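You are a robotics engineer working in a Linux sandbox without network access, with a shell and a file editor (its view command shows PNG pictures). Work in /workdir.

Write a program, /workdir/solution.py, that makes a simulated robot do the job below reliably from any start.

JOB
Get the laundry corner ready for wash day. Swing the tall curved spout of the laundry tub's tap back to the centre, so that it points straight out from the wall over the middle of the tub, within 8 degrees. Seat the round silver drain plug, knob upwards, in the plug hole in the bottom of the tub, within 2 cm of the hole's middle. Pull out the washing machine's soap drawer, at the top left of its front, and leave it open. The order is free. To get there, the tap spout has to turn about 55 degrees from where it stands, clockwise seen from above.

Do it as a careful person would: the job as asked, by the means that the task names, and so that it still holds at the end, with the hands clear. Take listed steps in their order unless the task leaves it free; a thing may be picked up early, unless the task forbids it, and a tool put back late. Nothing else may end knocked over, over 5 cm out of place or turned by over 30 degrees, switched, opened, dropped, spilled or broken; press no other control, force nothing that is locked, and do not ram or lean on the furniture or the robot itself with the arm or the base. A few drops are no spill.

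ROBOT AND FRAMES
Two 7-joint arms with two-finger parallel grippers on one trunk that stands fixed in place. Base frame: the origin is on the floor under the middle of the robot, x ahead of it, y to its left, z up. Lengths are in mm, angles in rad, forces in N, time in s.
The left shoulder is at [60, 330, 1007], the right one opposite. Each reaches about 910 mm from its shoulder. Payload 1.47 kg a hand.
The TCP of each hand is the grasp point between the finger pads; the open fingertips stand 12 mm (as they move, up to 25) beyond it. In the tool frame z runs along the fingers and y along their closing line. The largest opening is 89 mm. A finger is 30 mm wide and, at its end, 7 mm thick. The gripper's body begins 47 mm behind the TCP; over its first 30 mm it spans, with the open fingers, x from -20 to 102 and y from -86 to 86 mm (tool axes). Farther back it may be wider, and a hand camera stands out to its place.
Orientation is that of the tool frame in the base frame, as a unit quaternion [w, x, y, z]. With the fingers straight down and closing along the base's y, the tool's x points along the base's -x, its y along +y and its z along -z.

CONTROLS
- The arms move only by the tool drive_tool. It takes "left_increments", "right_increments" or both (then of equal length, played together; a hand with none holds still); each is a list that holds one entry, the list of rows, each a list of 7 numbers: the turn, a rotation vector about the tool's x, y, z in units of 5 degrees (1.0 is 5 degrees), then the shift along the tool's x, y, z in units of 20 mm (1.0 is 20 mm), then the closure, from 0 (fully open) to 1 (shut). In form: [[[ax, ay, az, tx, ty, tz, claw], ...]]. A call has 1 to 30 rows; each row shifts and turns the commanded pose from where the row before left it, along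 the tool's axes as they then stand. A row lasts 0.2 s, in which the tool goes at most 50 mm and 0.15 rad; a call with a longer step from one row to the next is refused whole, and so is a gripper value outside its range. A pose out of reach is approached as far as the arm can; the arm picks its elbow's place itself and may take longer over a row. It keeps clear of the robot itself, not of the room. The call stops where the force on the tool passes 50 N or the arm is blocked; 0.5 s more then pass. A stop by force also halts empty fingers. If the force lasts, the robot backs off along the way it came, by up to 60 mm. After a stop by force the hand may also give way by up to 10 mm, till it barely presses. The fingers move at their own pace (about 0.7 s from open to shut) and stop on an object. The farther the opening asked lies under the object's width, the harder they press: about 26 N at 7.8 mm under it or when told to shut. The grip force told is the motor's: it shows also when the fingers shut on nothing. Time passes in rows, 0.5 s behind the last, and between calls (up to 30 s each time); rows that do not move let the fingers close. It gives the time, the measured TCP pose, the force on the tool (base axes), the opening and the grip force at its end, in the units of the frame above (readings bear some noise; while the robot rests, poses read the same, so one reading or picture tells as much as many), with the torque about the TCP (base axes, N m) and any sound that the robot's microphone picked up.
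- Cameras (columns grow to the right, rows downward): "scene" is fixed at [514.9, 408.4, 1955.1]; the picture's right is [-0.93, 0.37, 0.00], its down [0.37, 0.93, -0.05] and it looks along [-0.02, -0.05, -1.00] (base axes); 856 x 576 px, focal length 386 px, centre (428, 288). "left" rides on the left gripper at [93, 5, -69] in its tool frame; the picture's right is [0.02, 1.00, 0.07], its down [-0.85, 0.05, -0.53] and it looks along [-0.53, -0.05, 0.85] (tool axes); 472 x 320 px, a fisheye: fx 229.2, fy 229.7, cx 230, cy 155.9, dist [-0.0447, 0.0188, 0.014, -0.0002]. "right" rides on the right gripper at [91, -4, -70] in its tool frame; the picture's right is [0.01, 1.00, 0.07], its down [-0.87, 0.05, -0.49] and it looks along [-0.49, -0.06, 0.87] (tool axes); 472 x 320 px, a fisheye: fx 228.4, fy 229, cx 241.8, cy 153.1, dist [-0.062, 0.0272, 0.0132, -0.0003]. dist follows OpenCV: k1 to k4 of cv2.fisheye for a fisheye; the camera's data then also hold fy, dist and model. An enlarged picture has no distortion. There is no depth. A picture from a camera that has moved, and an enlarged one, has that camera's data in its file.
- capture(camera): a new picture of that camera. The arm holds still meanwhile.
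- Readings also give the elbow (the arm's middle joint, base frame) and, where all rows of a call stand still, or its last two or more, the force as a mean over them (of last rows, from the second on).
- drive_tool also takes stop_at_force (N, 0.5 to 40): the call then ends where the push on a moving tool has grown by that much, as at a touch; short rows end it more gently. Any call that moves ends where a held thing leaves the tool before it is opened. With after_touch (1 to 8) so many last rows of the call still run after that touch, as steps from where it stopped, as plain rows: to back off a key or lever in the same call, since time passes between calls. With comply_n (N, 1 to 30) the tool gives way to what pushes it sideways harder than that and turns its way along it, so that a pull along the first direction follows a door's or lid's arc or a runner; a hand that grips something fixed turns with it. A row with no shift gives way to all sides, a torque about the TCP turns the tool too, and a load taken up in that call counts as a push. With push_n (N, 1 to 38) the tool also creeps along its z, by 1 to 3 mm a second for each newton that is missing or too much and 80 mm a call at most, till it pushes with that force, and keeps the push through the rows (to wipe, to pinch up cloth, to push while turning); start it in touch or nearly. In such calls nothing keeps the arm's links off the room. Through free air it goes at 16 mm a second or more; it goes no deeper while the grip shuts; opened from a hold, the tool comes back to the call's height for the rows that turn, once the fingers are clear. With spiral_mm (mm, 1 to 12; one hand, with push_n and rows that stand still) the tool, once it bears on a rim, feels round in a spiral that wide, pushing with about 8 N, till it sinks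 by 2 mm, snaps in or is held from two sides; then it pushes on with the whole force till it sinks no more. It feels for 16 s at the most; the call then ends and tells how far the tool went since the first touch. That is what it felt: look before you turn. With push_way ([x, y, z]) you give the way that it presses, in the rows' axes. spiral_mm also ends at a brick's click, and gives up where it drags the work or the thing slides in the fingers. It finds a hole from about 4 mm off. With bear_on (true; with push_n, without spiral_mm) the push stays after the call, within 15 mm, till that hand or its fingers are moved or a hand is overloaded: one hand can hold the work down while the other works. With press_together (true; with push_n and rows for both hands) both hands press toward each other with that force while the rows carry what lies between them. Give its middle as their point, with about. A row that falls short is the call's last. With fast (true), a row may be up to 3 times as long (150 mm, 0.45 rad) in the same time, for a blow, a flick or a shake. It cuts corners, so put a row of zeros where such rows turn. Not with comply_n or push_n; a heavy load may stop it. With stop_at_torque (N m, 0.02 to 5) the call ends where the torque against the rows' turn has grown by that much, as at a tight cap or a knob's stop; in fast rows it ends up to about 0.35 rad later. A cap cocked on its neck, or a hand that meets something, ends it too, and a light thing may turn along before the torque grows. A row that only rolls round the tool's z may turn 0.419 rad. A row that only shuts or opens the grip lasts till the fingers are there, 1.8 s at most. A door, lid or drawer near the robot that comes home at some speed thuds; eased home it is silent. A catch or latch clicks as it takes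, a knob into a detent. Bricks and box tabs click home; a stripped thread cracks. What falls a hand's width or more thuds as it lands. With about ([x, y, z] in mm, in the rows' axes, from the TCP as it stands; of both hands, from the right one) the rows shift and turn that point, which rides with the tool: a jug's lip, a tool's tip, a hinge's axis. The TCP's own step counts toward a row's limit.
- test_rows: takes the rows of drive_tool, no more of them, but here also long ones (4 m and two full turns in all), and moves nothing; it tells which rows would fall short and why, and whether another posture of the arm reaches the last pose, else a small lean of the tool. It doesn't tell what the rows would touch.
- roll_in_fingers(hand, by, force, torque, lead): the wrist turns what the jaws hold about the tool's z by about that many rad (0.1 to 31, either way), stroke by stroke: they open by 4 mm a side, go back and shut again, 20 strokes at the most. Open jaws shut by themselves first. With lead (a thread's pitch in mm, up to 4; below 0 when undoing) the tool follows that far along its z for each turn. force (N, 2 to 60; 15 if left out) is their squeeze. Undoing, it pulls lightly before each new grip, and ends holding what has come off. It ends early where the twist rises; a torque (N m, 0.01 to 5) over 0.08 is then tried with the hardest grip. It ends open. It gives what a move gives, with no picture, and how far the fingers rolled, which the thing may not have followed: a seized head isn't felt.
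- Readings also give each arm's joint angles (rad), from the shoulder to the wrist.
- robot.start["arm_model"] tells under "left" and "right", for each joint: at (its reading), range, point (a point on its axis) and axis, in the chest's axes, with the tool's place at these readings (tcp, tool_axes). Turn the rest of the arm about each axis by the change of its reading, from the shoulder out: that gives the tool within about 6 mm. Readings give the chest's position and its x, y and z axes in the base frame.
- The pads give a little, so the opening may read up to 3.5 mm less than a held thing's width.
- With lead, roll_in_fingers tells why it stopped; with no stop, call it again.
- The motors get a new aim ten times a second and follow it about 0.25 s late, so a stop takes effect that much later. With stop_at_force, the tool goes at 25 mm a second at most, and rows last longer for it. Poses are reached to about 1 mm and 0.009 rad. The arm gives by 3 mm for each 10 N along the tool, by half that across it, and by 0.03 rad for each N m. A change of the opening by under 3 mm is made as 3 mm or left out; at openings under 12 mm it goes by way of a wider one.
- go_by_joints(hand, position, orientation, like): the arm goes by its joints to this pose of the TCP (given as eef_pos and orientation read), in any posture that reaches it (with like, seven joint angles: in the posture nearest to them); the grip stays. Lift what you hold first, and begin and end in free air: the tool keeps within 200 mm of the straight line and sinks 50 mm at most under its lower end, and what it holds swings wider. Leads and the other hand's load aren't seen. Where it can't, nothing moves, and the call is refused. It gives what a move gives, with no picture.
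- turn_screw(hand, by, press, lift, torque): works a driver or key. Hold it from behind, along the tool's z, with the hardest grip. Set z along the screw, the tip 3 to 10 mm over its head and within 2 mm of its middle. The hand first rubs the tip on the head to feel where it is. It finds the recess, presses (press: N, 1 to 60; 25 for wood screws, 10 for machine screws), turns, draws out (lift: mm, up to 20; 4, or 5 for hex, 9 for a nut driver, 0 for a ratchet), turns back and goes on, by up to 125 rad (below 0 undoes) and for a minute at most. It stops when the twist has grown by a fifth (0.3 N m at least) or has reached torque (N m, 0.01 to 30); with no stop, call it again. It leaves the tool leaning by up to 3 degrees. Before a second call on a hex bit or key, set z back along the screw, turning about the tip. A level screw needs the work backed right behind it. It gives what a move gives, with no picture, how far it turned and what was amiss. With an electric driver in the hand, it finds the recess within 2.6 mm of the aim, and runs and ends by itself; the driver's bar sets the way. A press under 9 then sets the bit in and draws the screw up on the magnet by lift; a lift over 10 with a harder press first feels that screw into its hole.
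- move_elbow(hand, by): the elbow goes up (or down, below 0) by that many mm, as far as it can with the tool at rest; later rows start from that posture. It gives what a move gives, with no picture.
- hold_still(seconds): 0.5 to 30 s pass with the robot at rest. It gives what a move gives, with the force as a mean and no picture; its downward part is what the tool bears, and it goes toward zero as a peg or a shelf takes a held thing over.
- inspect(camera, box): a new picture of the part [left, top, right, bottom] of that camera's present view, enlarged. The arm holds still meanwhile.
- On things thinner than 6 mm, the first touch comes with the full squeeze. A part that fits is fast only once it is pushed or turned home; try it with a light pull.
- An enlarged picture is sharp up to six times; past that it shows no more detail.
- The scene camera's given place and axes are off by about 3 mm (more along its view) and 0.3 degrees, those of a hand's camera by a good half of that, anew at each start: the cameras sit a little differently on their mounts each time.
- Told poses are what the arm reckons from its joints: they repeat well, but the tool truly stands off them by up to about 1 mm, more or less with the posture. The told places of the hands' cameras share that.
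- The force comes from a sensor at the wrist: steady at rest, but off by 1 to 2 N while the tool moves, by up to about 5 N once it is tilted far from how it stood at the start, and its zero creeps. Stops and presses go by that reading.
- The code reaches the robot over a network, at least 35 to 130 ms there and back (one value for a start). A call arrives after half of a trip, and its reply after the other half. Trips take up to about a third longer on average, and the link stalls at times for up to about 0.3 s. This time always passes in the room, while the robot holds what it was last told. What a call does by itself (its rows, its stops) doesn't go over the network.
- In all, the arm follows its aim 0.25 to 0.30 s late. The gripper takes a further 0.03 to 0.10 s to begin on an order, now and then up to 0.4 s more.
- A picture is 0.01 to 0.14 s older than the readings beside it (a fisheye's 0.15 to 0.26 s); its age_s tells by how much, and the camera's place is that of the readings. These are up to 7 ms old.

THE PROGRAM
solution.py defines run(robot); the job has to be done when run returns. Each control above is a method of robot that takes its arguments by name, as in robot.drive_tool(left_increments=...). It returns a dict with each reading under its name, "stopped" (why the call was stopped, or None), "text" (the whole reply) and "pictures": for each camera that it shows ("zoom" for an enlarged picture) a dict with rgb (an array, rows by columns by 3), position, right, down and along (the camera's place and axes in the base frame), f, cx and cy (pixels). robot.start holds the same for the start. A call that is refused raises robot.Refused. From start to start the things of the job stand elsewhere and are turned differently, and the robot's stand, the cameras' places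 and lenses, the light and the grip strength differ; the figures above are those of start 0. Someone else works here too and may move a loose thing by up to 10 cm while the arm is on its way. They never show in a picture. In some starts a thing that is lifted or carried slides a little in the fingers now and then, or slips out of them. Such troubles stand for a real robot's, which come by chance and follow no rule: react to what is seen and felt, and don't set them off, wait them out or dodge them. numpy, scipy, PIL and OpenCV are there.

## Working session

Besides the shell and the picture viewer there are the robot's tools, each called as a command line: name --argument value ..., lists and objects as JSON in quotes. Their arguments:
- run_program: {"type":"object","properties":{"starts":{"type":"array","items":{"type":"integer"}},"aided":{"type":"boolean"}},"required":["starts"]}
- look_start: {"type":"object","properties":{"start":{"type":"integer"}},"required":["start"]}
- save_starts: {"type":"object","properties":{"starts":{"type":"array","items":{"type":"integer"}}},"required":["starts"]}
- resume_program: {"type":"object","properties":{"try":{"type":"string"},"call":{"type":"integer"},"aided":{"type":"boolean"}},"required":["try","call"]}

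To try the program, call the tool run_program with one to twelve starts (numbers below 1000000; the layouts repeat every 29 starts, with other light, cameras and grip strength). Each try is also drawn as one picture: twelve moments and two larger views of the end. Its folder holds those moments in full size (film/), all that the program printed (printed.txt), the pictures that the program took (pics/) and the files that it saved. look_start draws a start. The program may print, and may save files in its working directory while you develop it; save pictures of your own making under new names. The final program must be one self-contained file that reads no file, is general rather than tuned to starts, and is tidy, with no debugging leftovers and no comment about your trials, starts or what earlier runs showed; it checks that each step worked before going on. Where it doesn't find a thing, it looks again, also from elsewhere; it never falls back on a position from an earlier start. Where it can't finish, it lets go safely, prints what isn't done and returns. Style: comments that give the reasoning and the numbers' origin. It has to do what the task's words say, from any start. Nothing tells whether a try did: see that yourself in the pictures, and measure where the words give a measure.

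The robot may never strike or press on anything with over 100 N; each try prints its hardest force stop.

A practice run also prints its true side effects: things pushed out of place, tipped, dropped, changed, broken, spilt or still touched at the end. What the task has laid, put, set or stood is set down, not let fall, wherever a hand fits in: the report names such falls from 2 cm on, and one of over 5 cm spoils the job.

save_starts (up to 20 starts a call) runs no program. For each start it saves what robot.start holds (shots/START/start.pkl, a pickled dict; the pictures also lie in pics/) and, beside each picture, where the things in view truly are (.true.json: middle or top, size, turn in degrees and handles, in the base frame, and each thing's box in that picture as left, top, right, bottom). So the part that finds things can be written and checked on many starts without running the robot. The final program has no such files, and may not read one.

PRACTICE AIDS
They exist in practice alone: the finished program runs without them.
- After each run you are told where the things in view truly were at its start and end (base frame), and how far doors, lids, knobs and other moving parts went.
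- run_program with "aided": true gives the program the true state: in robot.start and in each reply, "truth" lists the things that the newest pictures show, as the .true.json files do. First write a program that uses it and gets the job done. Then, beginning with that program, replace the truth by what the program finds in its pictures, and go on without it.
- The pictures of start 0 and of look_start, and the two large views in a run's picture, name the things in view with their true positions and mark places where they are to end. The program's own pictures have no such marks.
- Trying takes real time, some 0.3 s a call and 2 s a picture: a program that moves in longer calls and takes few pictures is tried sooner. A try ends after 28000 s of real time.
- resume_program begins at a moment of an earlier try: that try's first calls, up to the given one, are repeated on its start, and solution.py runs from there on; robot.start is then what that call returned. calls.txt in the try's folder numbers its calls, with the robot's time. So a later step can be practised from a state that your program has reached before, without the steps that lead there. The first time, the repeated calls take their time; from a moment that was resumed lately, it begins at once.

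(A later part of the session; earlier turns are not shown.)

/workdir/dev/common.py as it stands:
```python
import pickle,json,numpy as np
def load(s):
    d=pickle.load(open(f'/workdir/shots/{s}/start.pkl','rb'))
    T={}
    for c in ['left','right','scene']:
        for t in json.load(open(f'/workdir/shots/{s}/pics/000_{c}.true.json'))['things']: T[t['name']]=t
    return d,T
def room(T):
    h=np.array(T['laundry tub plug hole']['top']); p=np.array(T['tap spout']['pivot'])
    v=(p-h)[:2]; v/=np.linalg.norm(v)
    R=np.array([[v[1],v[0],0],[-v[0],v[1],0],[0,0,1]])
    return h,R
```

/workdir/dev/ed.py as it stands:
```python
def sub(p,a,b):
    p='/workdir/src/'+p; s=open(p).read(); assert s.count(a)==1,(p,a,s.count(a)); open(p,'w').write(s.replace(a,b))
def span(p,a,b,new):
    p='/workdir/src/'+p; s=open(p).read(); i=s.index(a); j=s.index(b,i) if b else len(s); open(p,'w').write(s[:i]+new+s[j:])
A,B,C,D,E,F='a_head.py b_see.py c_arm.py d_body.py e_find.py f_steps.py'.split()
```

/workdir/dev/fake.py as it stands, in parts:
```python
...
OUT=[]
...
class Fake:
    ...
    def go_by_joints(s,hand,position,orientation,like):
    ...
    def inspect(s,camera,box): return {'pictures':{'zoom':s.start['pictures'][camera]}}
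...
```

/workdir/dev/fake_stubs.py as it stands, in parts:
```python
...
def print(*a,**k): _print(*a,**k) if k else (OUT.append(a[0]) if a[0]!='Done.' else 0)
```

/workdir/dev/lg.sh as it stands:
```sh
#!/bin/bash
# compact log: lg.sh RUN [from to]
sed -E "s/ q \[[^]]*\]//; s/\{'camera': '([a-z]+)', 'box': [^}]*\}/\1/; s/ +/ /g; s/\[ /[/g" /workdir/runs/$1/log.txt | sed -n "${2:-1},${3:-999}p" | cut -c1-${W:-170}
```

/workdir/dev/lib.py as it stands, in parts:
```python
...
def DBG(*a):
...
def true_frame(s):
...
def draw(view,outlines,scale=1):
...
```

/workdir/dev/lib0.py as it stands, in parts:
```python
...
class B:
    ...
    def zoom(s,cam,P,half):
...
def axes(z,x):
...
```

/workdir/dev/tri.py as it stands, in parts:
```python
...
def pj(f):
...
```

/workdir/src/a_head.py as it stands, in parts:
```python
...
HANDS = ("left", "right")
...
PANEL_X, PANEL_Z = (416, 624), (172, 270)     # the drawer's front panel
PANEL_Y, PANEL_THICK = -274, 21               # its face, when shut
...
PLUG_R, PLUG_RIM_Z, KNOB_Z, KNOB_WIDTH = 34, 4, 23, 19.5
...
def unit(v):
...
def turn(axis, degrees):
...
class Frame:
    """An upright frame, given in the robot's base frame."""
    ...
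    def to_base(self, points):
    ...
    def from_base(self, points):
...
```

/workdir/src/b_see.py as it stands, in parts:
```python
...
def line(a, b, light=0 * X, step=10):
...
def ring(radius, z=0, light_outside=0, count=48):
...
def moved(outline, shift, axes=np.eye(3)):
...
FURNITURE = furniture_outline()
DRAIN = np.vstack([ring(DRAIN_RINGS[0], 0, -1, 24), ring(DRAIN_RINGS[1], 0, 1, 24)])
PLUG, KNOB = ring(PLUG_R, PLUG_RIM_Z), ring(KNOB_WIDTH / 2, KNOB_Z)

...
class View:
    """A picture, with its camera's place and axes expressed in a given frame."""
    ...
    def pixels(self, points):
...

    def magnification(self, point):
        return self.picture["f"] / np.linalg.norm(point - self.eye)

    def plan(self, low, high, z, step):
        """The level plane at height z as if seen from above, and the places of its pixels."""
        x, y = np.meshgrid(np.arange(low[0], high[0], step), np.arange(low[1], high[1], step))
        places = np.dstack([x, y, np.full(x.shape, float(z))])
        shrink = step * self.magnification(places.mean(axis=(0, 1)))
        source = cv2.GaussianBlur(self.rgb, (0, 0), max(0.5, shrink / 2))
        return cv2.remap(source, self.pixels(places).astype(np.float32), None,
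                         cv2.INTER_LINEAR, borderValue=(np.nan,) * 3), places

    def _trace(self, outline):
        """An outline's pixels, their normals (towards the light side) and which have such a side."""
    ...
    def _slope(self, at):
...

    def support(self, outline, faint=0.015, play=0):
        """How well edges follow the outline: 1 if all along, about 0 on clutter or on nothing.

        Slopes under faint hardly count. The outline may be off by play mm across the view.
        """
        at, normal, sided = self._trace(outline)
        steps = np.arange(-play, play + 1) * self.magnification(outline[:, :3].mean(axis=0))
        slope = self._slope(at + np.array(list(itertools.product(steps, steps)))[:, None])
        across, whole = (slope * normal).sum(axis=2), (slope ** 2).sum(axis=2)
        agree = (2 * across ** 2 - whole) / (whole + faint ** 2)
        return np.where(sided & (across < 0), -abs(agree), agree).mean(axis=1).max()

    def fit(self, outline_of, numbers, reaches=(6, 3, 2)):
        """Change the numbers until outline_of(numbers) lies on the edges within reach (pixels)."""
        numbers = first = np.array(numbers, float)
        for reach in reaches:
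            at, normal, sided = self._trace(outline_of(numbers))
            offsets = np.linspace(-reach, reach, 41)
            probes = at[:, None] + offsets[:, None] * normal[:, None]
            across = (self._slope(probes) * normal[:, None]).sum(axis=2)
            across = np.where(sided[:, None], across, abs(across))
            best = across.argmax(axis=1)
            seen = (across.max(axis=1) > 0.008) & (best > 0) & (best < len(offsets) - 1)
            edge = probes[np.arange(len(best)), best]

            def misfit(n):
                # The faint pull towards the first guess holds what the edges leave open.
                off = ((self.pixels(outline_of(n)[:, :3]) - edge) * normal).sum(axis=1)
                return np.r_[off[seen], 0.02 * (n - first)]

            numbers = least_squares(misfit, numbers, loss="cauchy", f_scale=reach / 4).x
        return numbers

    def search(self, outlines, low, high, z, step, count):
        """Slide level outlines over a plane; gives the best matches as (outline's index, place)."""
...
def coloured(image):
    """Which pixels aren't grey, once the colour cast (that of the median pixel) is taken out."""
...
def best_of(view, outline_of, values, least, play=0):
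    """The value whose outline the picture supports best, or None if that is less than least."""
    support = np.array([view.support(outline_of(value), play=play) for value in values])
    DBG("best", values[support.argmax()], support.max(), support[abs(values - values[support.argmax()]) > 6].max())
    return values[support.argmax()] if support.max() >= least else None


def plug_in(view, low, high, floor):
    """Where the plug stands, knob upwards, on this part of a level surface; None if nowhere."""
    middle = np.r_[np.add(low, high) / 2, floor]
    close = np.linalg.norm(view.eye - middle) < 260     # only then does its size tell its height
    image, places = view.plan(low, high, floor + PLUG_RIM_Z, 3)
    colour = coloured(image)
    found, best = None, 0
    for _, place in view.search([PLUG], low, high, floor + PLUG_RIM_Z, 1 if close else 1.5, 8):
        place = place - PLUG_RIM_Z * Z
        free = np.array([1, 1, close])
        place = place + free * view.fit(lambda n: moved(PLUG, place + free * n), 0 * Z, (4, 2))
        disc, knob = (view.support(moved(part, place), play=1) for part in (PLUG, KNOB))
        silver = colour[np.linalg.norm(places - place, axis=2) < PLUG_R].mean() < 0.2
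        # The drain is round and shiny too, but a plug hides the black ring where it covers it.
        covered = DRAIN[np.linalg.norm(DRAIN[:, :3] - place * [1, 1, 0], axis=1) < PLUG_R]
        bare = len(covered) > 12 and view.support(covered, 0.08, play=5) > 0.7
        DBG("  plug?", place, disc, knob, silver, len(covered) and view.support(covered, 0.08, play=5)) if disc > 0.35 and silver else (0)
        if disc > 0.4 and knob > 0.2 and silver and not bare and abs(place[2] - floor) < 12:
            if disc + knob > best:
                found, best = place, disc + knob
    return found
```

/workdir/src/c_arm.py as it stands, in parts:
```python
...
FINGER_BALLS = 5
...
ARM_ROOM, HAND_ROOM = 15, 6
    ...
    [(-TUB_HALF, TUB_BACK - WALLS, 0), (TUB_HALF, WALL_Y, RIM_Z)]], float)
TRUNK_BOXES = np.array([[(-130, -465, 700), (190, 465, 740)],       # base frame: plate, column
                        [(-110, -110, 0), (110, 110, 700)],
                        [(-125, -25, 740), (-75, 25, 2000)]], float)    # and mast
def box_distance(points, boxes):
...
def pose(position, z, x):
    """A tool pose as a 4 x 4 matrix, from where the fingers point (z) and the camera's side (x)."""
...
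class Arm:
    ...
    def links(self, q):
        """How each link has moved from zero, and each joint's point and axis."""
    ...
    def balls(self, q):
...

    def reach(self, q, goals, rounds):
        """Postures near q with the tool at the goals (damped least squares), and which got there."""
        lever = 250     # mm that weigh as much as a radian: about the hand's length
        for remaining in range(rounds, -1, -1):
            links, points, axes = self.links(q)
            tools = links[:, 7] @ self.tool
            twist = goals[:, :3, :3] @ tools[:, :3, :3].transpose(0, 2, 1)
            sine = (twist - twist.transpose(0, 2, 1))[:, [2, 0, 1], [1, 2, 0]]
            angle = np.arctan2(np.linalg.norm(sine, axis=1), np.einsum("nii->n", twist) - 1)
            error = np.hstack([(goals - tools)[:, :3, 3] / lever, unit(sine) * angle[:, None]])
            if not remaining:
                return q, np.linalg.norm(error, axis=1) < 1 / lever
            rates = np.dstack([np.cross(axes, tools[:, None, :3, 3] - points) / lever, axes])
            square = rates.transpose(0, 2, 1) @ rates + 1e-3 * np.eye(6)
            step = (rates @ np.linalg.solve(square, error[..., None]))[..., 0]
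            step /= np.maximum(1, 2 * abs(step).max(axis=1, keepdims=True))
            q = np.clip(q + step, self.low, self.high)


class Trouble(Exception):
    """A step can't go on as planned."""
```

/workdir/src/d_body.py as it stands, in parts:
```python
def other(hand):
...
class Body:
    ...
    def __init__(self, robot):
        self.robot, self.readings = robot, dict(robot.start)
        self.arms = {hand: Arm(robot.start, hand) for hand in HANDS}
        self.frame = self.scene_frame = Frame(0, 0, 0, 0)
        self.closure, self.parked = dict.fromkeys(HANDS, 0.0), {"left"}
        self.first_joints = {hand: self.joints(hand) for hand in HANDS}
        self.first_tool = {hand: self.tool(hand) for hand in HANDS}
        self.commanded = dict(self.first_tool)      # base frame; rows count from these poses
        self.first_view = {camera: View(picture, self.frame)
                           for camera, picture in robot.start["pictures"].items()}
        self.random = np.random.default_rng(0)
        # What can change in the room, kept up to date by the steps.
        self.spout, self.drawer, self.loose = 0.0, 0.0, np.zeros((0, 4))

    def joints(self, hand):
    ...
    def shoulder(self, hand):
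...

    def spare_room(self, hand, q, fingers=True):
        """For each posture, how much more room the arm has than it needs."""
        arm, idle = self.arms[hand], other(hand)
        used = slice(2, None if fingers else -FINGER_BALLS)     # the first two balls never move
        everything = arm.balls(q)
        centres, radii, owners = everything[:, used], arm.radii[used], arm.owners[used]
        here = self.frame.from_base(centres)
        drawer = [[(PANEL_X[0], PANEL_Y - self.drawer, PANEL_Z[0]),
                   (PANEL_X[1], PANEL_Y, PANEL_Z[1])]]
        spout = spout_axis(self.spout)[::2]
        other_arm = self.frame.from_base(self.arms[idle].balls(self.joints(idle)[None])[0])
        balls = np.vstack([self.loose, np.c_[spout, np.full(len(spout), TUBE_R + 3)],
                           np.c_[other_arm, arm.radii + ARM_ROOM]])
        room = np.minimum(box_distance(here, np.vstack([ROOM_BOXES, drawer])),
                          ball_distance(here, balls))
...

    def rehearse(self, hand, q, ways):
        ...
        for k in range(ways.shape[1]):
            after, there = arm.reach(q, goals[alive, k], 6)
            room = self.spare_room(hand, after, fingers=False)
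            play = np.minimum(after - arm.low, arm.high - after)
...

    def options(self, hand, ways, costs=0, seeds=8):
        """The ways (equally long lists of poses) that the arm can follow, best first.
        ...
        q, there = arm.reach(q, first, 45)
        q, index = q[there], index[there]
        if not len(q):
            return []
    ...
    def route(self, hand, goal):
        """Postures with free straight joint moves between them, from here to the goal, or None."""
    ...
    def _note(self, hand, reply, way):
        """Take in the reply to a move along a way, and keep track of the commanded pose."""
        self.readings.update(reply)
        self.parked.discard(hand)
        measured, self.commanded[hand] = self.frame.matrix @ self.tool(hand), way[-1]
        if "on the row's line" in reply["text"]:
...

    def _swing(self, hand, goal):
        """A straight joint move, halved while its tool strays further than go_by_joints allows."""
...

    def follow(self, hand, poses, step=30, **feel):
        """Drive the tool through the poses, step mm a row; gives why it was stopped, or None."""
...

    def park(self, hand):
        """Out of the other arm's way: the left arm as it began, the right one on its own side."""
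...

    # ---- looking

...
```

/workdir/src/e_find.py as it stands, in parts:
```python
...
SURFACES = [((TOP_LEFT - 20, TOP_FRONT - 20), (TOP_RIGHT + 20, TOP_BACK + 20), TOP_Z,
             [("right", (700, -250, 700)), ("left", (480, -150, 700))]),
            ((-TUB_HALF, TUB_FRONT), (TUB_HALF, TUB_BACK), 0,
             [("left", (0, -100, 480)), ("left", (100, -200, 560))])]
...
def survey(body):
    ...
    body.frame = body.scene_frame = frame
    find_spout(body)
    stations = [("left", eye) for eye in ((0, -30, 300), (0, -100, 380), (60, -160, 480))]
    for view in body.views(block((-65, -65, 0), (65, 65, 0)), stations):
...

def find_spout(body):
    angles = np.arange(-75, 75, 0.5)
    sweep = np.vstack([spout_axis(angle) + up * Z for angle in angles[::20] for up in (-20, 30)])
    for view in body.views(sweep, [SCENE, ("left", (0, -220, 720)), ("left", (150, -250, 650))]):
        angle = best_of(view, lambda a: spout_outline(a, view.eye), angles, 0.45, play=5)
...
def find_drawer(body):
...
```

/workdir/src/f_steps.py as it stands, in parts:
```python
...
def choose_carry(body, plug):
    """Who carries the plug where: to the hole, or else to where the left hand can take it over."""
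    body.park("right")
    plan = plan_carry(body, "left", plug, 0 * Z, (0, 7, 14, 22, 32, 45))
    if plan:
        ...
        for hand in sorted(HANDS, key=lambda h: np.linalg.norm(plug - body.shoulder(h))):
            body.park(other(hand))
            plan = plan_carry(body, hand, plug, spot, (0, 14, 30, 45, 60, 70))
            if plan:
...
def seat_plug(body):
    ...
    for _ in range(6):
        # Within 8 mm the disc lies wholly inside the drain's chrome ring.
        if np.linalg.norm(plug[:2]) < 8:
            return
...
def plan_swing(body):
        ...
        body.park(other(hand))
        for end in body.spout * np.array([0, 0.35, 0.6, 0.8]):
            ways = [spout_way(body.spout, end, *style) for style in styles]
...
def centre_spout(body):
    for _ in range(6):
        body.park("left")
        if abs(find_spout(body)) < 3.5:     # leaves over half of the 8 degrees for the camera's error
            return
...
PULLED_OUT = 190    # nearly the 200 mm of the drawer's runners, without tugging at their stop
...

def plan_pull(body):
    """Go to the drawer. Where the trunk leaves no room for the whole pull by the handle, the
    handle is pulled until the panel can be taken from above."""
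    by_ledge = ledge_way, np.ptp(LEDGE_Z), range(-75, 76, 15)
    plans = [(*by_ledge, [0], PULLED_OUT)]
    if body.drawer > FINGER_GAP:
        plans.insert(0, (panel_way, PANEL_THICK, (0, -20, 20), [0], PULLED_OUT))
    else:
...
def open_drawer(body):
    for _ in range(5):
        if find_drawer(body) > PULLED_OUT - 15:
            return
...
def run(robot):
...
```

```bash
cd /workdir && dev/lg.sh 013_start3 | sed -E "s/\(' spout', [-0-9.]+, None\), //; s/, None//" | cut -c1-130 | grep -E "inspect|plug\?|best|drain" | grep -v "plug? .* 0.[01][0-9] True"; python3 - <<'EOF'
import glob,subprocess
fs=[]
for r in ['013_start3','013_start12','013_start1','013_start5']:
    L=[l for l in open(f'runs/{r}/log.txt').read().split('\n')]
    I=[i for i,l in enumerate(L) if ' inspect ' in l]; Z=sorted(glob.glob(f'runs/{r}/pics/*zoom.png'))
    fs+=[z for z,i in zip(Z,I) if "'scene'" not in L[i] and not L[i+1].startswith(('best','drain'))]
subprocess.run(['python3','dev/mont.py','dev/m.png','7','280']+fs)
EOF
```

```text
 #1 inspect scene [('plug', [687.0, 685.0, 860.0], 0), ('drawer', 28.2)]
best 55.00 0.67 0.59
 #4 inspect left [('plug', [687.0, 685.0, 860.0], 0), ('drawer', 28.2)]
drain [-24.2 841.7 547.1] 0.98
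 #6 inspect scene [('plug', [687.0, 685.0, 860.0], 0), ('drawer', 28.2)]
 plug? [714.4 -104.9 300. ] 0.74 0.88 True 0
 #8 inspect left [('plug', [687.0, 685.0, 860.0], 0), ('drawer', 28.2)]
 plug? [723.1 -112.9 299.7] 0.82 0.70 True 0
 #10 inspect left [('plug', [687.0, 685.0, 860.0], 0), ('drawer', 28.2)]
 plug? [722.7 -111.8 301. ] 0.85 0.63 True 0
 #22 inspect left [('plug', [-26.0, 841.0, 560.0], 0), ('drawer', 28.2)]
 plug? [8.4 -2.8 3. ] 0.51 -0.02 True 0.07
 #25 inspect scene [('plug', [-26.0, 841.0, 560.0], 0), ('drawer', 28.2)]
 #26 inspect scene [('plug', [-26.0, 841.0, 560.0], 0), ('drawer', 28.2)]
 plug? [-7.3 3.9 0. ] 0.90 0.57 True 0.13
 plug? [162.1 -206.3 0. ] 0.37 -0.00 True 0
 #29 inspect left [('plug', [-26.0, 841.0, 560.0], 0), ('drawer', 28.2)]
 plug? [-0.5 0.8 -1. ] 0.89 0.56 True 0.11
 #31 inspect left [('plug', [-26.0, 841.0, 560.0], 0), ('drawer', 28.2)]
 plug? [-1.8 1.5 0.1] 0.84 0.52 True 0.11
 plug? [6.6 2.6 -0.8] 0.51 0.21 True 0.11
 plug? [-4.4 9. -1. ] 0.45 0.22 True 0.09
 plug? [0.3 9.2 -0.5] 0.49 0.20 True 0.10
 #43 inspect left [('plug', [-26.0, 841.0, 560.0], 0), ('drawer', 28.2)]
 plug? [-1.7 0.8 -1.1] 0.92 0.52 True 0.09
 plug? [4.2 -2.6 0.7] 0.49 0.21 True 0.09
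 #46 inspect scene [('plug', [-26.0, 841.0, 560.0], 0), ('drawer', 28.2)]
best 55.00 0.67 0.59
 #60 inspect scene [('plug', [-26.0, 841.0, 560.0], 0), ('drawer', 28.2)]
best 0.50 0.67 0.52
 #63 inspect right [('plug', [-26.0, 841.0, 560.0], 0), ('drawer', 28.2)]
best 32 0.52 0.29
 #79 inspect right [('plug', [-26.0, 841.0, 560.0], 0), ('drawer', 186.2)]
best 189 0.61 0.36
 #82 inspect scene [('plug', [-26.0, 841.0, 560.0], 0), ('drawer', 186.2)]
 #83 inspect scene [('plug', [-26.0, 841.0, 560.0], 0), ('drawer', 186.2)]
 plug? [-7.8 3.6 0. ] 0.86 0.52 True 0.12
 #86 inspect left [('plug', [-26.0, 841.0, 560.0], 0), ('drawer', 186.2)]
 plug? [-4.5 -0.8 0.7] 0.79 0.59 True 0.10
 plug? [-2.4 6.8 0.4] 0.51 0.23 True 0.10
 #88 inspect left [('plug', [-26.0, 841.0, 560.0], 0), ('drawer', 186.2)]
 plug? [-2.5 0.2 -0.8] 0.87 0.50 True 0.13
 plug? [4.9 -0.7 0.7] 0.54 0.22 True 0.16
 plug? [-4.4 6.5 0.2] 0.41 0.20 True 0.09
 #100 inspect left [('plug', [-25.0, 843.0, 560.0], 0), ('drawer', 186.2)]
 plug? [-0.6 1.8 -1.3] 0.86 0.57 True 0.10
 plug? [-1.9 -2.7 -3.5] 0.62 0.28 True 0.10
 plug? [7.2 -1.3 -0.8] 0.46 0.22 True 0.12
 #103 inspect scene [('plug', [-25.0, 843.0, 560.0], 0), ('drawer', 186.2)]
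best 0.50 0.68 0.50
```

View /workdir/dev/m.png

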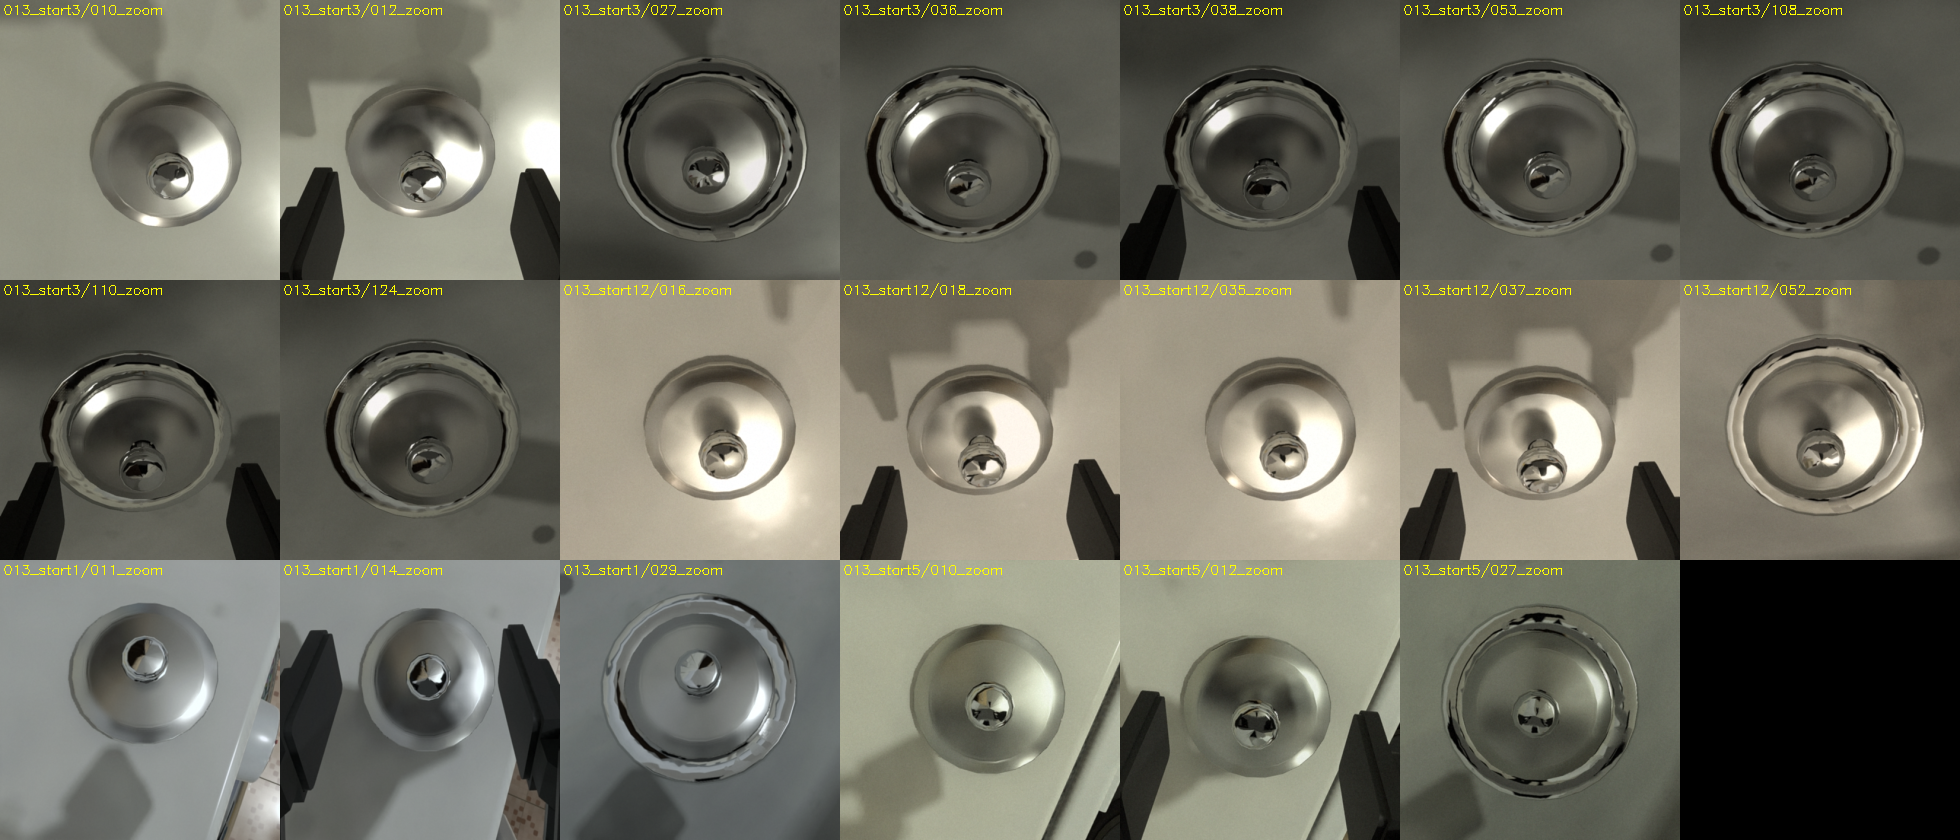

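```bash
cd /workdir/dev && cat >> lib.py <<'EOF'
def run_pics(pattern):
    """(run, start, camera, View, truth dict, next log line, file) for each inspect."""
    D=[]
    for run in sorted(glob.glob('/workdir/runs/'+pattern)):
        s=int(run.split('start')[1]); L=open(run+'/log.txt').read().split('\n')
        Zs=sorted(glob.glob(run+'/pics/*zoom.png')); I=[i for i,l in enumerate(L) if ' inspect ' in l]
        nums=lambda l:[float(x) for x in re.search(r'\[(.*?)\]',l).group(1).replace(',',' ').split()]
        S=Frame(*nums(L[0])); F=Frame(*nums([l for l in L if l.startswith('drain')][-1]),S.numbers[3])
        for f,i in zip(Zs,I):
            cam=re.search(r"'camera': '(\w+)'",L[i]).group(1); T={k.strip():v for k,v,_ in eval(L[i][L[i].index('}')+1:])}
            D.append((run[-13:].split('/')[-1],s,cam,View(pj(f),S if cam=='scene' else F),T,L[i+1],f))
    return D
EOF
cat > t6.py <<'EOF'
from lib import *
import lib
D=run_pics('013_start[31]*')
ims=[]
for r,s,cam,v,T,nx,f in D:
    if (s,f[-12:-9]) in [(3,'027'),(12,'052')]:
        im,pl=v.plan((-59,-59),(59,59),4,3); print(coloured(im).mean(), v.eye)
        for _,p in v.search([PLUG],(-59,-59),(59,59),4,1,4):
            p=p-4*Z; p2=p+v.fit(lambda n: moved(PLUG,p+n),0*Z,(4,2)); print(p,p2,[round(v.support(moved(k,q),play=1),2) for q in (p,p2) for k in (PLUG,KNOB)])
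        p=v.frame.from_base(np.array(T['plug']))-13.5*Z; print('true',p); ims.append(draw(v,[moved(PLUG,p),moved(KNOB,p)],576/472)[:576])
    if s==3 and cam=='scene' and '-7.3' in nx:
        print(v.frame.numbers,np.load('F_011_start3.npy')); ims.append(draw(v,[FURNITURE,DRAIN]))
cv2.imwrite('m.png',np.hstack(ims))
EOF
python3 t6.py
```

```text
0.0 [  4.75  89.66 181.7 ]
[0. 6. 0.] [0.5  6.17 1.86] [np.float64(0.64), np.float64(0.6), np.float64(0.67), np.float64(0.59)]
[-4. -5.  0.] [-3.58 -4.04  1.65] [np.float64(0.53), np.float64(0.15), np.float64(0.55), np.float64(0.15)]
[22. -9.  0.] [22.25 -9.79 -1.93] [np.float64(0.21), np.float64(0.03), np.float64(0.23), np.float64(0.0)]
[-25.  -4.   0.] [-25.62  -4.81  -1.88] [np.float64(0.13), np.float64(-0.0), np.float64(0.13), np.float64(0.02)]
true [0.21 2.61 1.3 ]
0.0 [  6.42  69.56 192.4 ]
[2. 6. 0.] [ 1.77  4.89 -3.22] [np.float64(0.67), np.float64(0.09), np.float64(0.73), np.float64(0.04)]
[8. 5. 0.] [ 7.96  4.35 -2.24] [np.float64(0.5), np.float64(0.05), np.float64(0.52), np.float64(0.02)]
[-1. -8.  0.] [-1.11 -8.37 -0.35] [np.float64(0.49), np.float64(0.16), np.float64(0.51), np.float64(0.19)]
[-4. -3.  0.] [-4.24 -4.22 -2.53] [np.float64(0.56), np.float64(0.04), np.float64(0.55), np.float64(0.06)]
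true [-1.75 -0.81 -0.6 ]
[-23.2 834.  548.6  -3.7] [-23.21 833.96 548.62  -3.69]
```

View /workdir/dev/m.png

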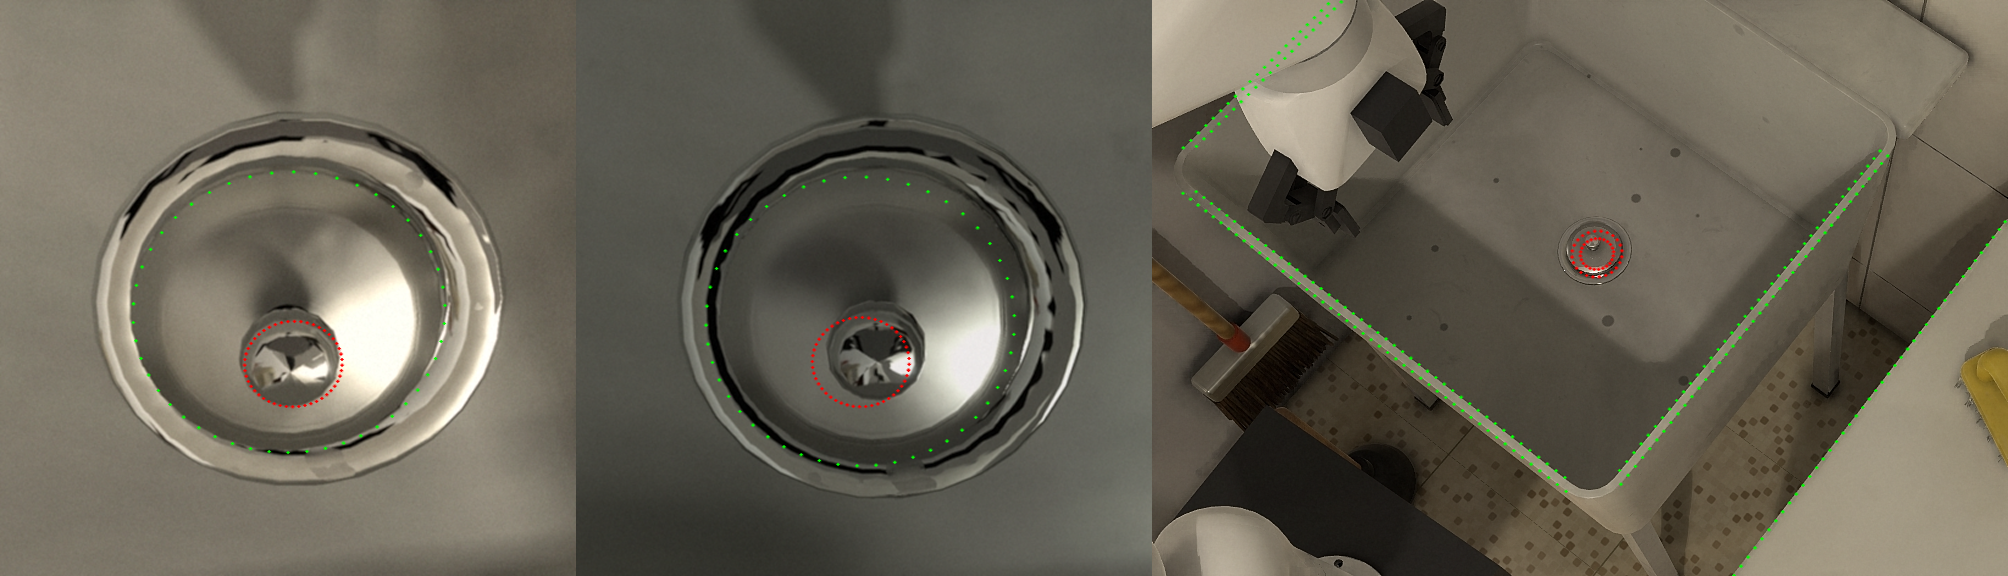

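```bash
cd /workdir && python3 - <<'EOF'
exec(open('dev/ed.py').read())
span(B,'    def support(self','    def fit(self','''    def match(self, outline, play, faint=0.015):
        """How well edges follow the outline: 1 if all along, about 0 on clutter or on nothing.

        The outline may shift by play mm across the view; the best shift is given as well.
        Slopes under faint, which is about the grain's, hardly count.
        """
        _, normal, sided = self._trace(outline)
        shifts = np.array(list(itertools.product(range(-play, play + 1), repeat=2))) @ self.axes[:2]
        slope = self._slope(self.pixels(outline[:, :3] + shifts[:, None]))
        across, whole = (slope * normal).sum(axis=2), (slope ** 2).sum(axis=2)
        agree = (2 * across ** 2 - whole) / (whole + faint ** 2)
        support = np.where(sided & (across < 0), -abs(agree), agree).mean(axis=1)
        return support.max(), shifts[support.argmax()]

    def support(self, outline, play=0, **more):
        return self.match(outline, play, **more)[0]

''')
span(B,'    def magnification','    def plan(self','')
sub(B,'step * self.magnification(places.mean(axis=(0, 1)))','step * self.picture["f"] / np.linalg.norm(places.mean(axis=(0, 1)) - self.eye)')
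sub(B,'play=play) for','play) for')
span(B,'def plug_in(',None,'''def plug_in(view, low, high, floor):
    """Where the plug stands, knob upwards, on this part of a level surface; None if nowhere."""
    image, places = view.plan(low, high, floor + PLUG_RIM_Z, 3)
    colour, found, best = coloured(image), None, 0
    for _, rough in view.search([DISC], low, high, floor + PLUG_RIM_Z, 1.5, 8):
        if colour[np.linalg.norm(places - rough, axis=2) < PLUG_R].mean() > 0.2:
            continue
        # Disc and knob together settle the place; the camera's distance may be 8 mm off.
        sight = unit(rough - view.eye)
        starts = [rough - PLUG_RIM_Z * Z + further * sight for further in range(-8, 9, 4)]
        matches = [(*view.match(moved(np.r_[DISC, KNOB], start), 9), start) for start in starts]
        support, shift, start = max(matches, key=lambda match: match[0])
        place = start + shift
        disc, knob = (view.support(moved(part, place), 1) for part in (DISC, KNOB))
        # The drain is round and shiny too, but a plug hides the black ring where it covers it.
        covered = DRAIN[np.linalg.norm(DRAIN[:, :2] - place[:2], axis=1) < PLUG_R]
        bare = len(covered) > 12 and view.support(covered, 6, faint=0.08) > 0.7
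        DBG("  plug?", place, disc, knob, len(covered) and view.support(covered, 6, faint=0.08)) if support > max(best, 0.3) else (0)
        if support > best and disc > 0.4 and knob > 0.3 and not bare:
            found, best = place + sight * (floor - place[2]) / sight[2], support
    return found


''')
sub(B,'PLUG, KNOB = ring','DISC, KNOB = ring')
sub(C,'(190, 465, 740)','(165, 465, 740)')
sub(D,'''        self.closure, self.parked = dict.fromkeys(HANDS, 0.0), {"left"}
        self.first_joints = {hand: self.joints(hand) for hand in HANDS}
''','''        self.closure = dict.fromkeys(HANDS, 0.0)
        self.rest = {hand: self.joints(hand) for hand in HANDS}
''')
sub(D,'''    def spare_room(self, hand, q, fingers=True):
        """For each posture, how much more room the arm has than it needs."""
        arm, idle = self.arms[hand], other(hand)
        used = slice(2, None if fingers else -FINGER_BALLS)     # the first two balls never move
''','''    def spare_room(self, hand, q, at_work=False):
        """For each posture, how much more room the arm has than it needs.

        At work the fingers may touch things, and the other arm will be in its resting posture.
        """
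        arm, idle = self.arms[hand], other(hand)
        idle_q = self.rest[idle] if at_work else self.joints(idle)
        used = slice(2, -FINGER_BALLS if at_work else None)     # the first two balls never move
''')
sub(D,'balls(self.joints(idle)[None])','balls(idle_q[None])')
sub(D,'fingers=False','at_work=True')
sub(D,'''        q, index = q[there], index[there]
''','''        there &= arm.elbow_up(q) > 0.1      # go_by_joints shuns postures with the elbow down
        q, index = q[there], index[there]
''')
sub(C,'''    def reach(self''','''    def elbow_up(self, q):
        """1 with the elbow right above the line from shoulder to wrist, 0 beside it, -1 under it."""
        points = self.links(q)[1] - self.shoulder
        return (unit(np.cross(points[:, 3], points[:, 5])) * unit(np.cross(Z, points[:, 5]))).sum(1)

    def apart(self, a, b):
        """By how much two postures differ at the most, anywhere along the arm."""
        return np.linalg.norm(np.subtract(*self.balls(np.array([a, b]))), axis=1).max()

    def hops(self, a, b):
        """A straight joint move, cut into pieces that go_by_joints will keep to."""
        tools = self.tools(np.linspace(a, b, 15))
        places = tools[:, :3, 3]
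        stray = np.linalg.norm(places - np.linspace(places[0], places[-1], 15), axis=1).max()
        sag = places[[0, -1], 2].min() - places[:, 2].min()
        # It allows 200 and 50 mm for these two. It may also settle for the posture that is
        # nearest to the present one, so that must not be far from the one asked.
        nearest = self.reach(a[None], tools[-1:], 20)[0][0]
        if abs(b - a).max() < 0.2 or stray < 150 and sag < 35 and self.apart(nearest, b) < 60:
            return [b]
        return self.hops(a, (a + b) / 2) + self.hops((a + b) / 2, b)

    def reach(self''')
sub(D,'''        self.parked.discard(hand)
''','')
span(D,'    def _swing(','    def follow(','''    def _hop(self, hand, goal):
        """One call of go_by_joints; tells whether the arm came close to the posture asked."""
        tool = self.arms[hand].tools(goal[None])[0]
        quaternion = np.roll(Rotation.from_matrix(tool[:3, :3]).as_quat(), 1)
        try:
            reply = self.robot.go_by_joints(hand=hand, position=tool[:3, 3].tolist(),
                                            orientation=quaternion.tolist(), like=goal.tolist())
        except self.robot.Refused:
            return False
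        if self._note(hand, reply, [self.commanded[hand], tool]):
            raise Trouble(f"the {hand} arm was stopped on its way ({reply['stopped']})")
        return self.is_at(hand, goal)

    def is_at(self, hand, q):
        return self.arms[hand].apart(self.joints(hand), q) < ARM_ROOM

    def travel(self, hand, goal):
        """Go to a posture through free air, planning anew if the arm strays; tells if it got there."""
        for _ in range(4):
            stops = None if self.is_at(hand, goal) else self.route(hand, goal)
            if stops is None:
                break
            legs = zip([self.joints(hand), *stops], stops)
            if all(self._hop(hand, q) for a, b in legs for q in self.arms[hand].hops(a, b)):
                break
        return self.is_at(hand, goal)

    def park(self, hand):
        if not self.travel(hand, self.rest[hand]):
            raise Trouble(f"the {hand} arm finds no clear way to its rest")

    def choose_rest(self, hand):
        """Find a folded posture, as far round to the arm's own side as there is room, and take it."""
        ahead, outwards = self.frame.axes.T @ X, 1 if hand == "left" else -1
        styles = list(itertools.product(range(0, 76, 15), range(-135, 136, 45)))
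        ways = [[pose(self.shoulder(hand) + 320 * turn(Z, outwards * side) @ ahead + 200 * Z, -Z,
                      turn(Z, outwards * side + roll) @ ahead)] for side, roll in styles]
        for _, q, _ in self.options(hand, ways, [-side / 3 for side, _ in styles], 3)[:6]:
            if self.travel(hand, q):
                break
        self.rest[hand] = self.joints(hand)

    def begin(self, hand, options):
        """Go to the beginning of the best option that can be got to, and tell its way's index."""
        self.park(other(hand))
        for index, q, _ in options[:6]:
            if self.travel(hand, q):
                return index
        raise Trouble(f"the {hand} arm finds no clear way there")

''')
i=open('src/'+D).read()
a=i.rindex('    def park(self, hand):'); b=i.index('    # ---- looking')
open('src/'+D,'w').write(i[:a]+i[b:])
sub(E,'''    find_spout(body)
    stations''','''    # Resting arms keep out of the scene camera's view of the plug hole.
    sight = np.linspace(0 * Z, frame.from_base(body.first_view["scene"].eye), 25)
    body.loose = np.c_[sight, np.full(len(sight), 2 * PLUG_R)]
    for hand in ("right", "left"):
        body.choose_rest(hand)
    body.loose = np.zeros((0, 4))
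    find_spout(body)
    stations''')
sub(E,'def find_spout(body):\n','def find_spout(body):\n    for hand in HANDS:\n        body.park(hand)\n')
sub(F,'    body.park("right")\n    plan =','    plan =')
sub(F,'            body.park(other(hand))\n            plan =','            plan =')
sub(F,'        body.park(other(hand))\n        for end in','        for end in')
sub(F,'        body.park("left")\n','')
sub(F,'            body.park(other(hand))\n            options','            options')
sub(F,'''        # Within 8 mm the disc lies wholly inside the drain's chrome ring.
        if np.linalg.norm(plug[:2]) < 8:''','''        # Within 10 mm, half of what is allowed, the disc lies wholly inside the drain's ring.
        if np.linalg.norm(plug[:2]) < 10:''')
sub(F,'def plan_pull(body):','''def fully_open(body):
    """How far to pull: all the way, unless the panel would come within 3 mm of the robot's trunk."""
    edge = line((PANEL_X[0], PANEL_Y, PANEL_Z[0]), (PANEL_X[1], PANEL_Y, PANEL_Z[0]))[:, :3]
    for opening in range(PULLED_OUT):
        if box_distance(body.frame.to_base(edge - opening * Y), TRUNK_BOXES).min() < 3:
            return opening
    return PULLED_OUT


def plan_pull(body, goal):''')
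sub(F,'[0], PULLED_OUT)]','[0], goal)]'); sub(F,'[0], PULLED_OUT))','[0], goal))')
sub(F,'''    for _ in range(5):
        if find_drawer(body) > PULLED_OUT - 15:''','''    goal = fully_open(body)
    for _ in range(5):
        if find_drawer(body) > goal - 12:''')
sub(F,'plan_pull(body)\n','plan_pull(body, goal)\n')
EOF
cat > dev/fake_stubs.py <<'EOF'
def find_corner(p): return FK.F,1
_View=View
class View(_View):
    def search(s,*a): return [(0,0*Z)]
    def fit(s,f,n): return n
    def support(s,*a): return 1
def best_of(view,o,values,least,play=0): return FK.drawer if o is drawer_outline else FK.spout
def plug_in(view,low,high,floor): return FK.plug.copy() if (FK.plug[:2]>low).all() and (FK.plug[:2]<high).all() else None
_print=print
def print(*a,**k): _print(*a,**k) if k else (OUT.append(a[0]) if a[0]!='Done.' else 0)
EOF
cat > dev/t7.py <<'EOF'
from lib import *
import lib
R=[]
def DBG2(*a): R.append(a)
lib.DBG=DBG2
for r,s,cam,v,T,nx,f in run_pics(sys.argv[1]):
    if nx.startswith(('best','drain')) or 'plug' not in T: continue
    p=true_frame(s).from_base(np.array(T['plug']))-13.5*Z
    ray=v.axes[2]; c0=v.eye-ray*v.eye[2]/ray[2]; c3=v.eye+ray*(300-v.eye[2])/ray[2]
    top=v.eye[2]>300 and c3[0]>380; c=c3 if top else c0; c[2]=round(c[2])
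    low,high,fl=SURFACES[0 if top else 1][:3] if cam=='scene' else (c[:2]-59,c[:2]+59,c[2])
    R.clear(); t=time.time(); q=plug_in(v,low,high,fl); t=time.time()-t
    there=(p[:2]>low).all() and (p[:2]<high).all()
    m=max(R,key=lambda a:a[2]+a[3])[2:] if R else ()
    print(r[-7:],f[-12:-9],cam[0],'top' if top else 'tub','BAD' if there!=(q is not None) else '', None if q is None else (q-p)[:2].round(),np.round(m,2),end=' | ')
print(t)
EOF
cd dev; export OMP_NUM_THREADS=1; python3 t7.py '01[23]*' & python3 fake.py 0 0 2 3 12 ; wait
```

```text
0 -46 ok 8s 28 25 left [0 0 0] [48 14 1 45] 27|left 0 (-20, 15, 1) 33|right ledge 190 (15, 0, 1) 37
_start0 007 s tub  None [0.52 0.64 0.72] | _start0 011 l top  [-1. -1.] [0.83 0.58 0.  ] | _start0 013 l top  [-2. -2.] [0.8  0.51 0.  ] | _start0 027 l tub  [-1. -2.] [0.74 0.79 0.05] | _start0 074 s tub  [0. 1.] [0.57 0.75 0.13] | _start0 078 l top  None [] | _start0 086 s tub  [0. 1.] [0.57 0.75 0.13] | _start0 090 l top  None [] | _start0 097 s tub  [0. 1.] [0.56 0.75 0.13] | _start0 101 l top  None [] | _start0 109 s tub  [0. 1.] [0.57 0.77 0.13] | _start0 112 l top  None [] | _start0 120 s tub  [0. 1.] [0.57 0.75 0.13] | _start0 121 s tub  [-1.  1.] [0.8  0.62 0.11] | _start2 009 s tub  None [] | _start2 012 r top  [0. 1.] [0.72 0.76 0.  ] | _start2 014 r top  [0. 0.] [0.57 0.72 0.  ] | _start2 028 r top  [0. 0.] [0.62 0.81 0.  ] | _start2 032 l top  [ 0. -0.] [0.78 0.79 0.  ] | _start2 034 l top  [ 2. -0.] [0.77 0.7  0.  ] | _start2 048 l tub  [ 2. -1.] [0.84 0.79 0.07] | _start2 138 s tub BAD None [] | _start2 139 s tub  [-0.  4.] [0.81 0.46 0.09] | _start7 007 s tub  None [0.83 0.52 0.95] | _start7 011 l top  [3. 0.] [0.85 0.75 0.  ] | _start7 013 l top  [2. 0.] [0.67 0.57 0.  ] | _start7 028 l tub  [3. 0.] [0.76 0.56 0.08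] | _start7 071 s tub  [ 1. -2.] [0.79 0.64 0.08] | _start7 072 s tub  [ 1. -7.] [0.84 0.47 0.07] | _start1 007 s tub  None [0.76 0.55 0.95] | _start1 011 l top  [2. 5.] [0.76 0.85 0.  ] | _start1 014 l top BAD [1. 2.] [0.51 0.78 0.  ] | _start1 029 l tub  [-0.  3.] [0.84 0.71 0.07] | _start1 077 s tub  [-4.  2.] [0.73 0.61 0.1 ] | _start1 078 s tub  [-3.  3.] [0.79 0.55 0.1 ] | start12 013 s top  [-4. -1.] [0.88 0.7  0.  ] | start12 016 l top  [ 3. -2.] [0.82 0.86 0.  ] | start12 018 l top  [ 2. -2.] [0.77 0.74 0.  ] | start12 032 s top  [-6. -1.] [0.87 0.77 0.  ] | start12 035 l top  [ 3. -2.] [0.84 0.85 0.  ] | start12 037 l top  [ 3. -4.] [0.75 0.6  0.  ] | start12 052 l tub  [2. 0.] [0.65 0.9  0.08] | start12 057 s top  None [] | start12 058 s top  None [] | start12 132 s top  None [] | start12 133 s top  None [] | _start3 007 s tub  None [0.93 0.4  0.96] | _start3 010 l top  [ 3. -8.] [0.77 0.7  0.  ] | _start3 012 l top  [ 2. -8.] [0.82 0.58 0.  ] | _start3 027 l tub  [ 4. -0.] [0.77 0.79 0.07] | _start3 031 s tub  [-6.  3.] [0.88 0.67 0.16] | _start3 032 s tub  [-5.  3.] [0.91 0.58 0.15] | _start3 036 l tub  [ 1. -1.] [0.83 0.69 0.09] | _start3 038 l tub  [0. 1.] [0.86 0.6  0.14] | _start3 053 l tub  [-1. -2.] [0.78 0.54 0.08] | _start3 103 s tub  [-7.  3.] [0.82 0.76 0.1 ] | _start3 104 s tub  [-6.  2.] [0.88 0.58 0.15] | _start3 108 l tub  [-3. -2.] [0.86 0.67 0.09] | _start3 110 l tub  [-0. -2.] [0.78 0.52 0.15] | _start3 124 l tub  [ 0. -2.] [0.82 0.65 0.1 ] | _start5 007 s tub  None [0.69 0.56 0.97] | _start5 010 l top  [-0. -4.] [0.75 0.67 0.  ] | _start5 012 l top  [-1. -3.] [0.7  0.63 0.  ] | _start5 027 l tub  [ 2. -0.] [0.93 0.55 0.08] | _start5 086 s tub  [-5.  3.] [0.85 0.69 0.12] | _start5 087 s tub  [-6.  0.] [0.9  0.62 0.15] | 0.23041439056396484
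2 -89 ok 9s 33 28 right [ 466 -213 300] [113  0 12 45] 6|left [0 0 0] [22 7 3 45] 23|left 0 (-70, 15, 1) 12|right ledge 87 (-75, 0, -1) -4|right panel 190 (0, 0, -1) 22
3 -4 ok 7s 31 25 left [0 0 0] [54 7 30 45] 23|left 0 (20, 15, 1) 35|left ledge 190 (0, 0, -1) 46
12 -39 FAIL 320s 28 25 left [0 0 0] [74 0 10 45] 29|left 0 (0, 0, 1) 37|right ledge 150 (60, 0, 1) -5|open_drawer: the right arm finds no clear way to its rest|open_drawer: the right arm finds no clear way to its rest|open_drawer: the right arm finds no clear way to its rest|open_drawer: the right arm finds no clear way to its rest|seat_plug: the right arm finds no clear way to its rest|seat_plug: the right arm finds no clear way to its rest|seat_plug: the right arm finds no clear way to its rest|seat_plug: the right arm finds no clear way to its rest|centre_spout: the right arm finds no clear way to its rest|centre_spout: the right arm finds no clear way to its rest|centre_spout: the right arm finds no clear way to its rest|centre_spout: the right arm finds no clear way to its rest|clear_hands: the right arm finds no clear way to its rest|clear_hands: the right arm finds no clear way to its rest|clear_hands: the right arm finds no clear way to its rest|clear_hands: the right arm finds no clear way to its rest|Not done: seat_plug (the right arm finds no clear way to its rest); centre_spout (the right arm finds no clear way to its rest); open_drawer (the right arm finds no clear way to its rest); clear_hands (the right arm finds no clear way to its rest)
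```

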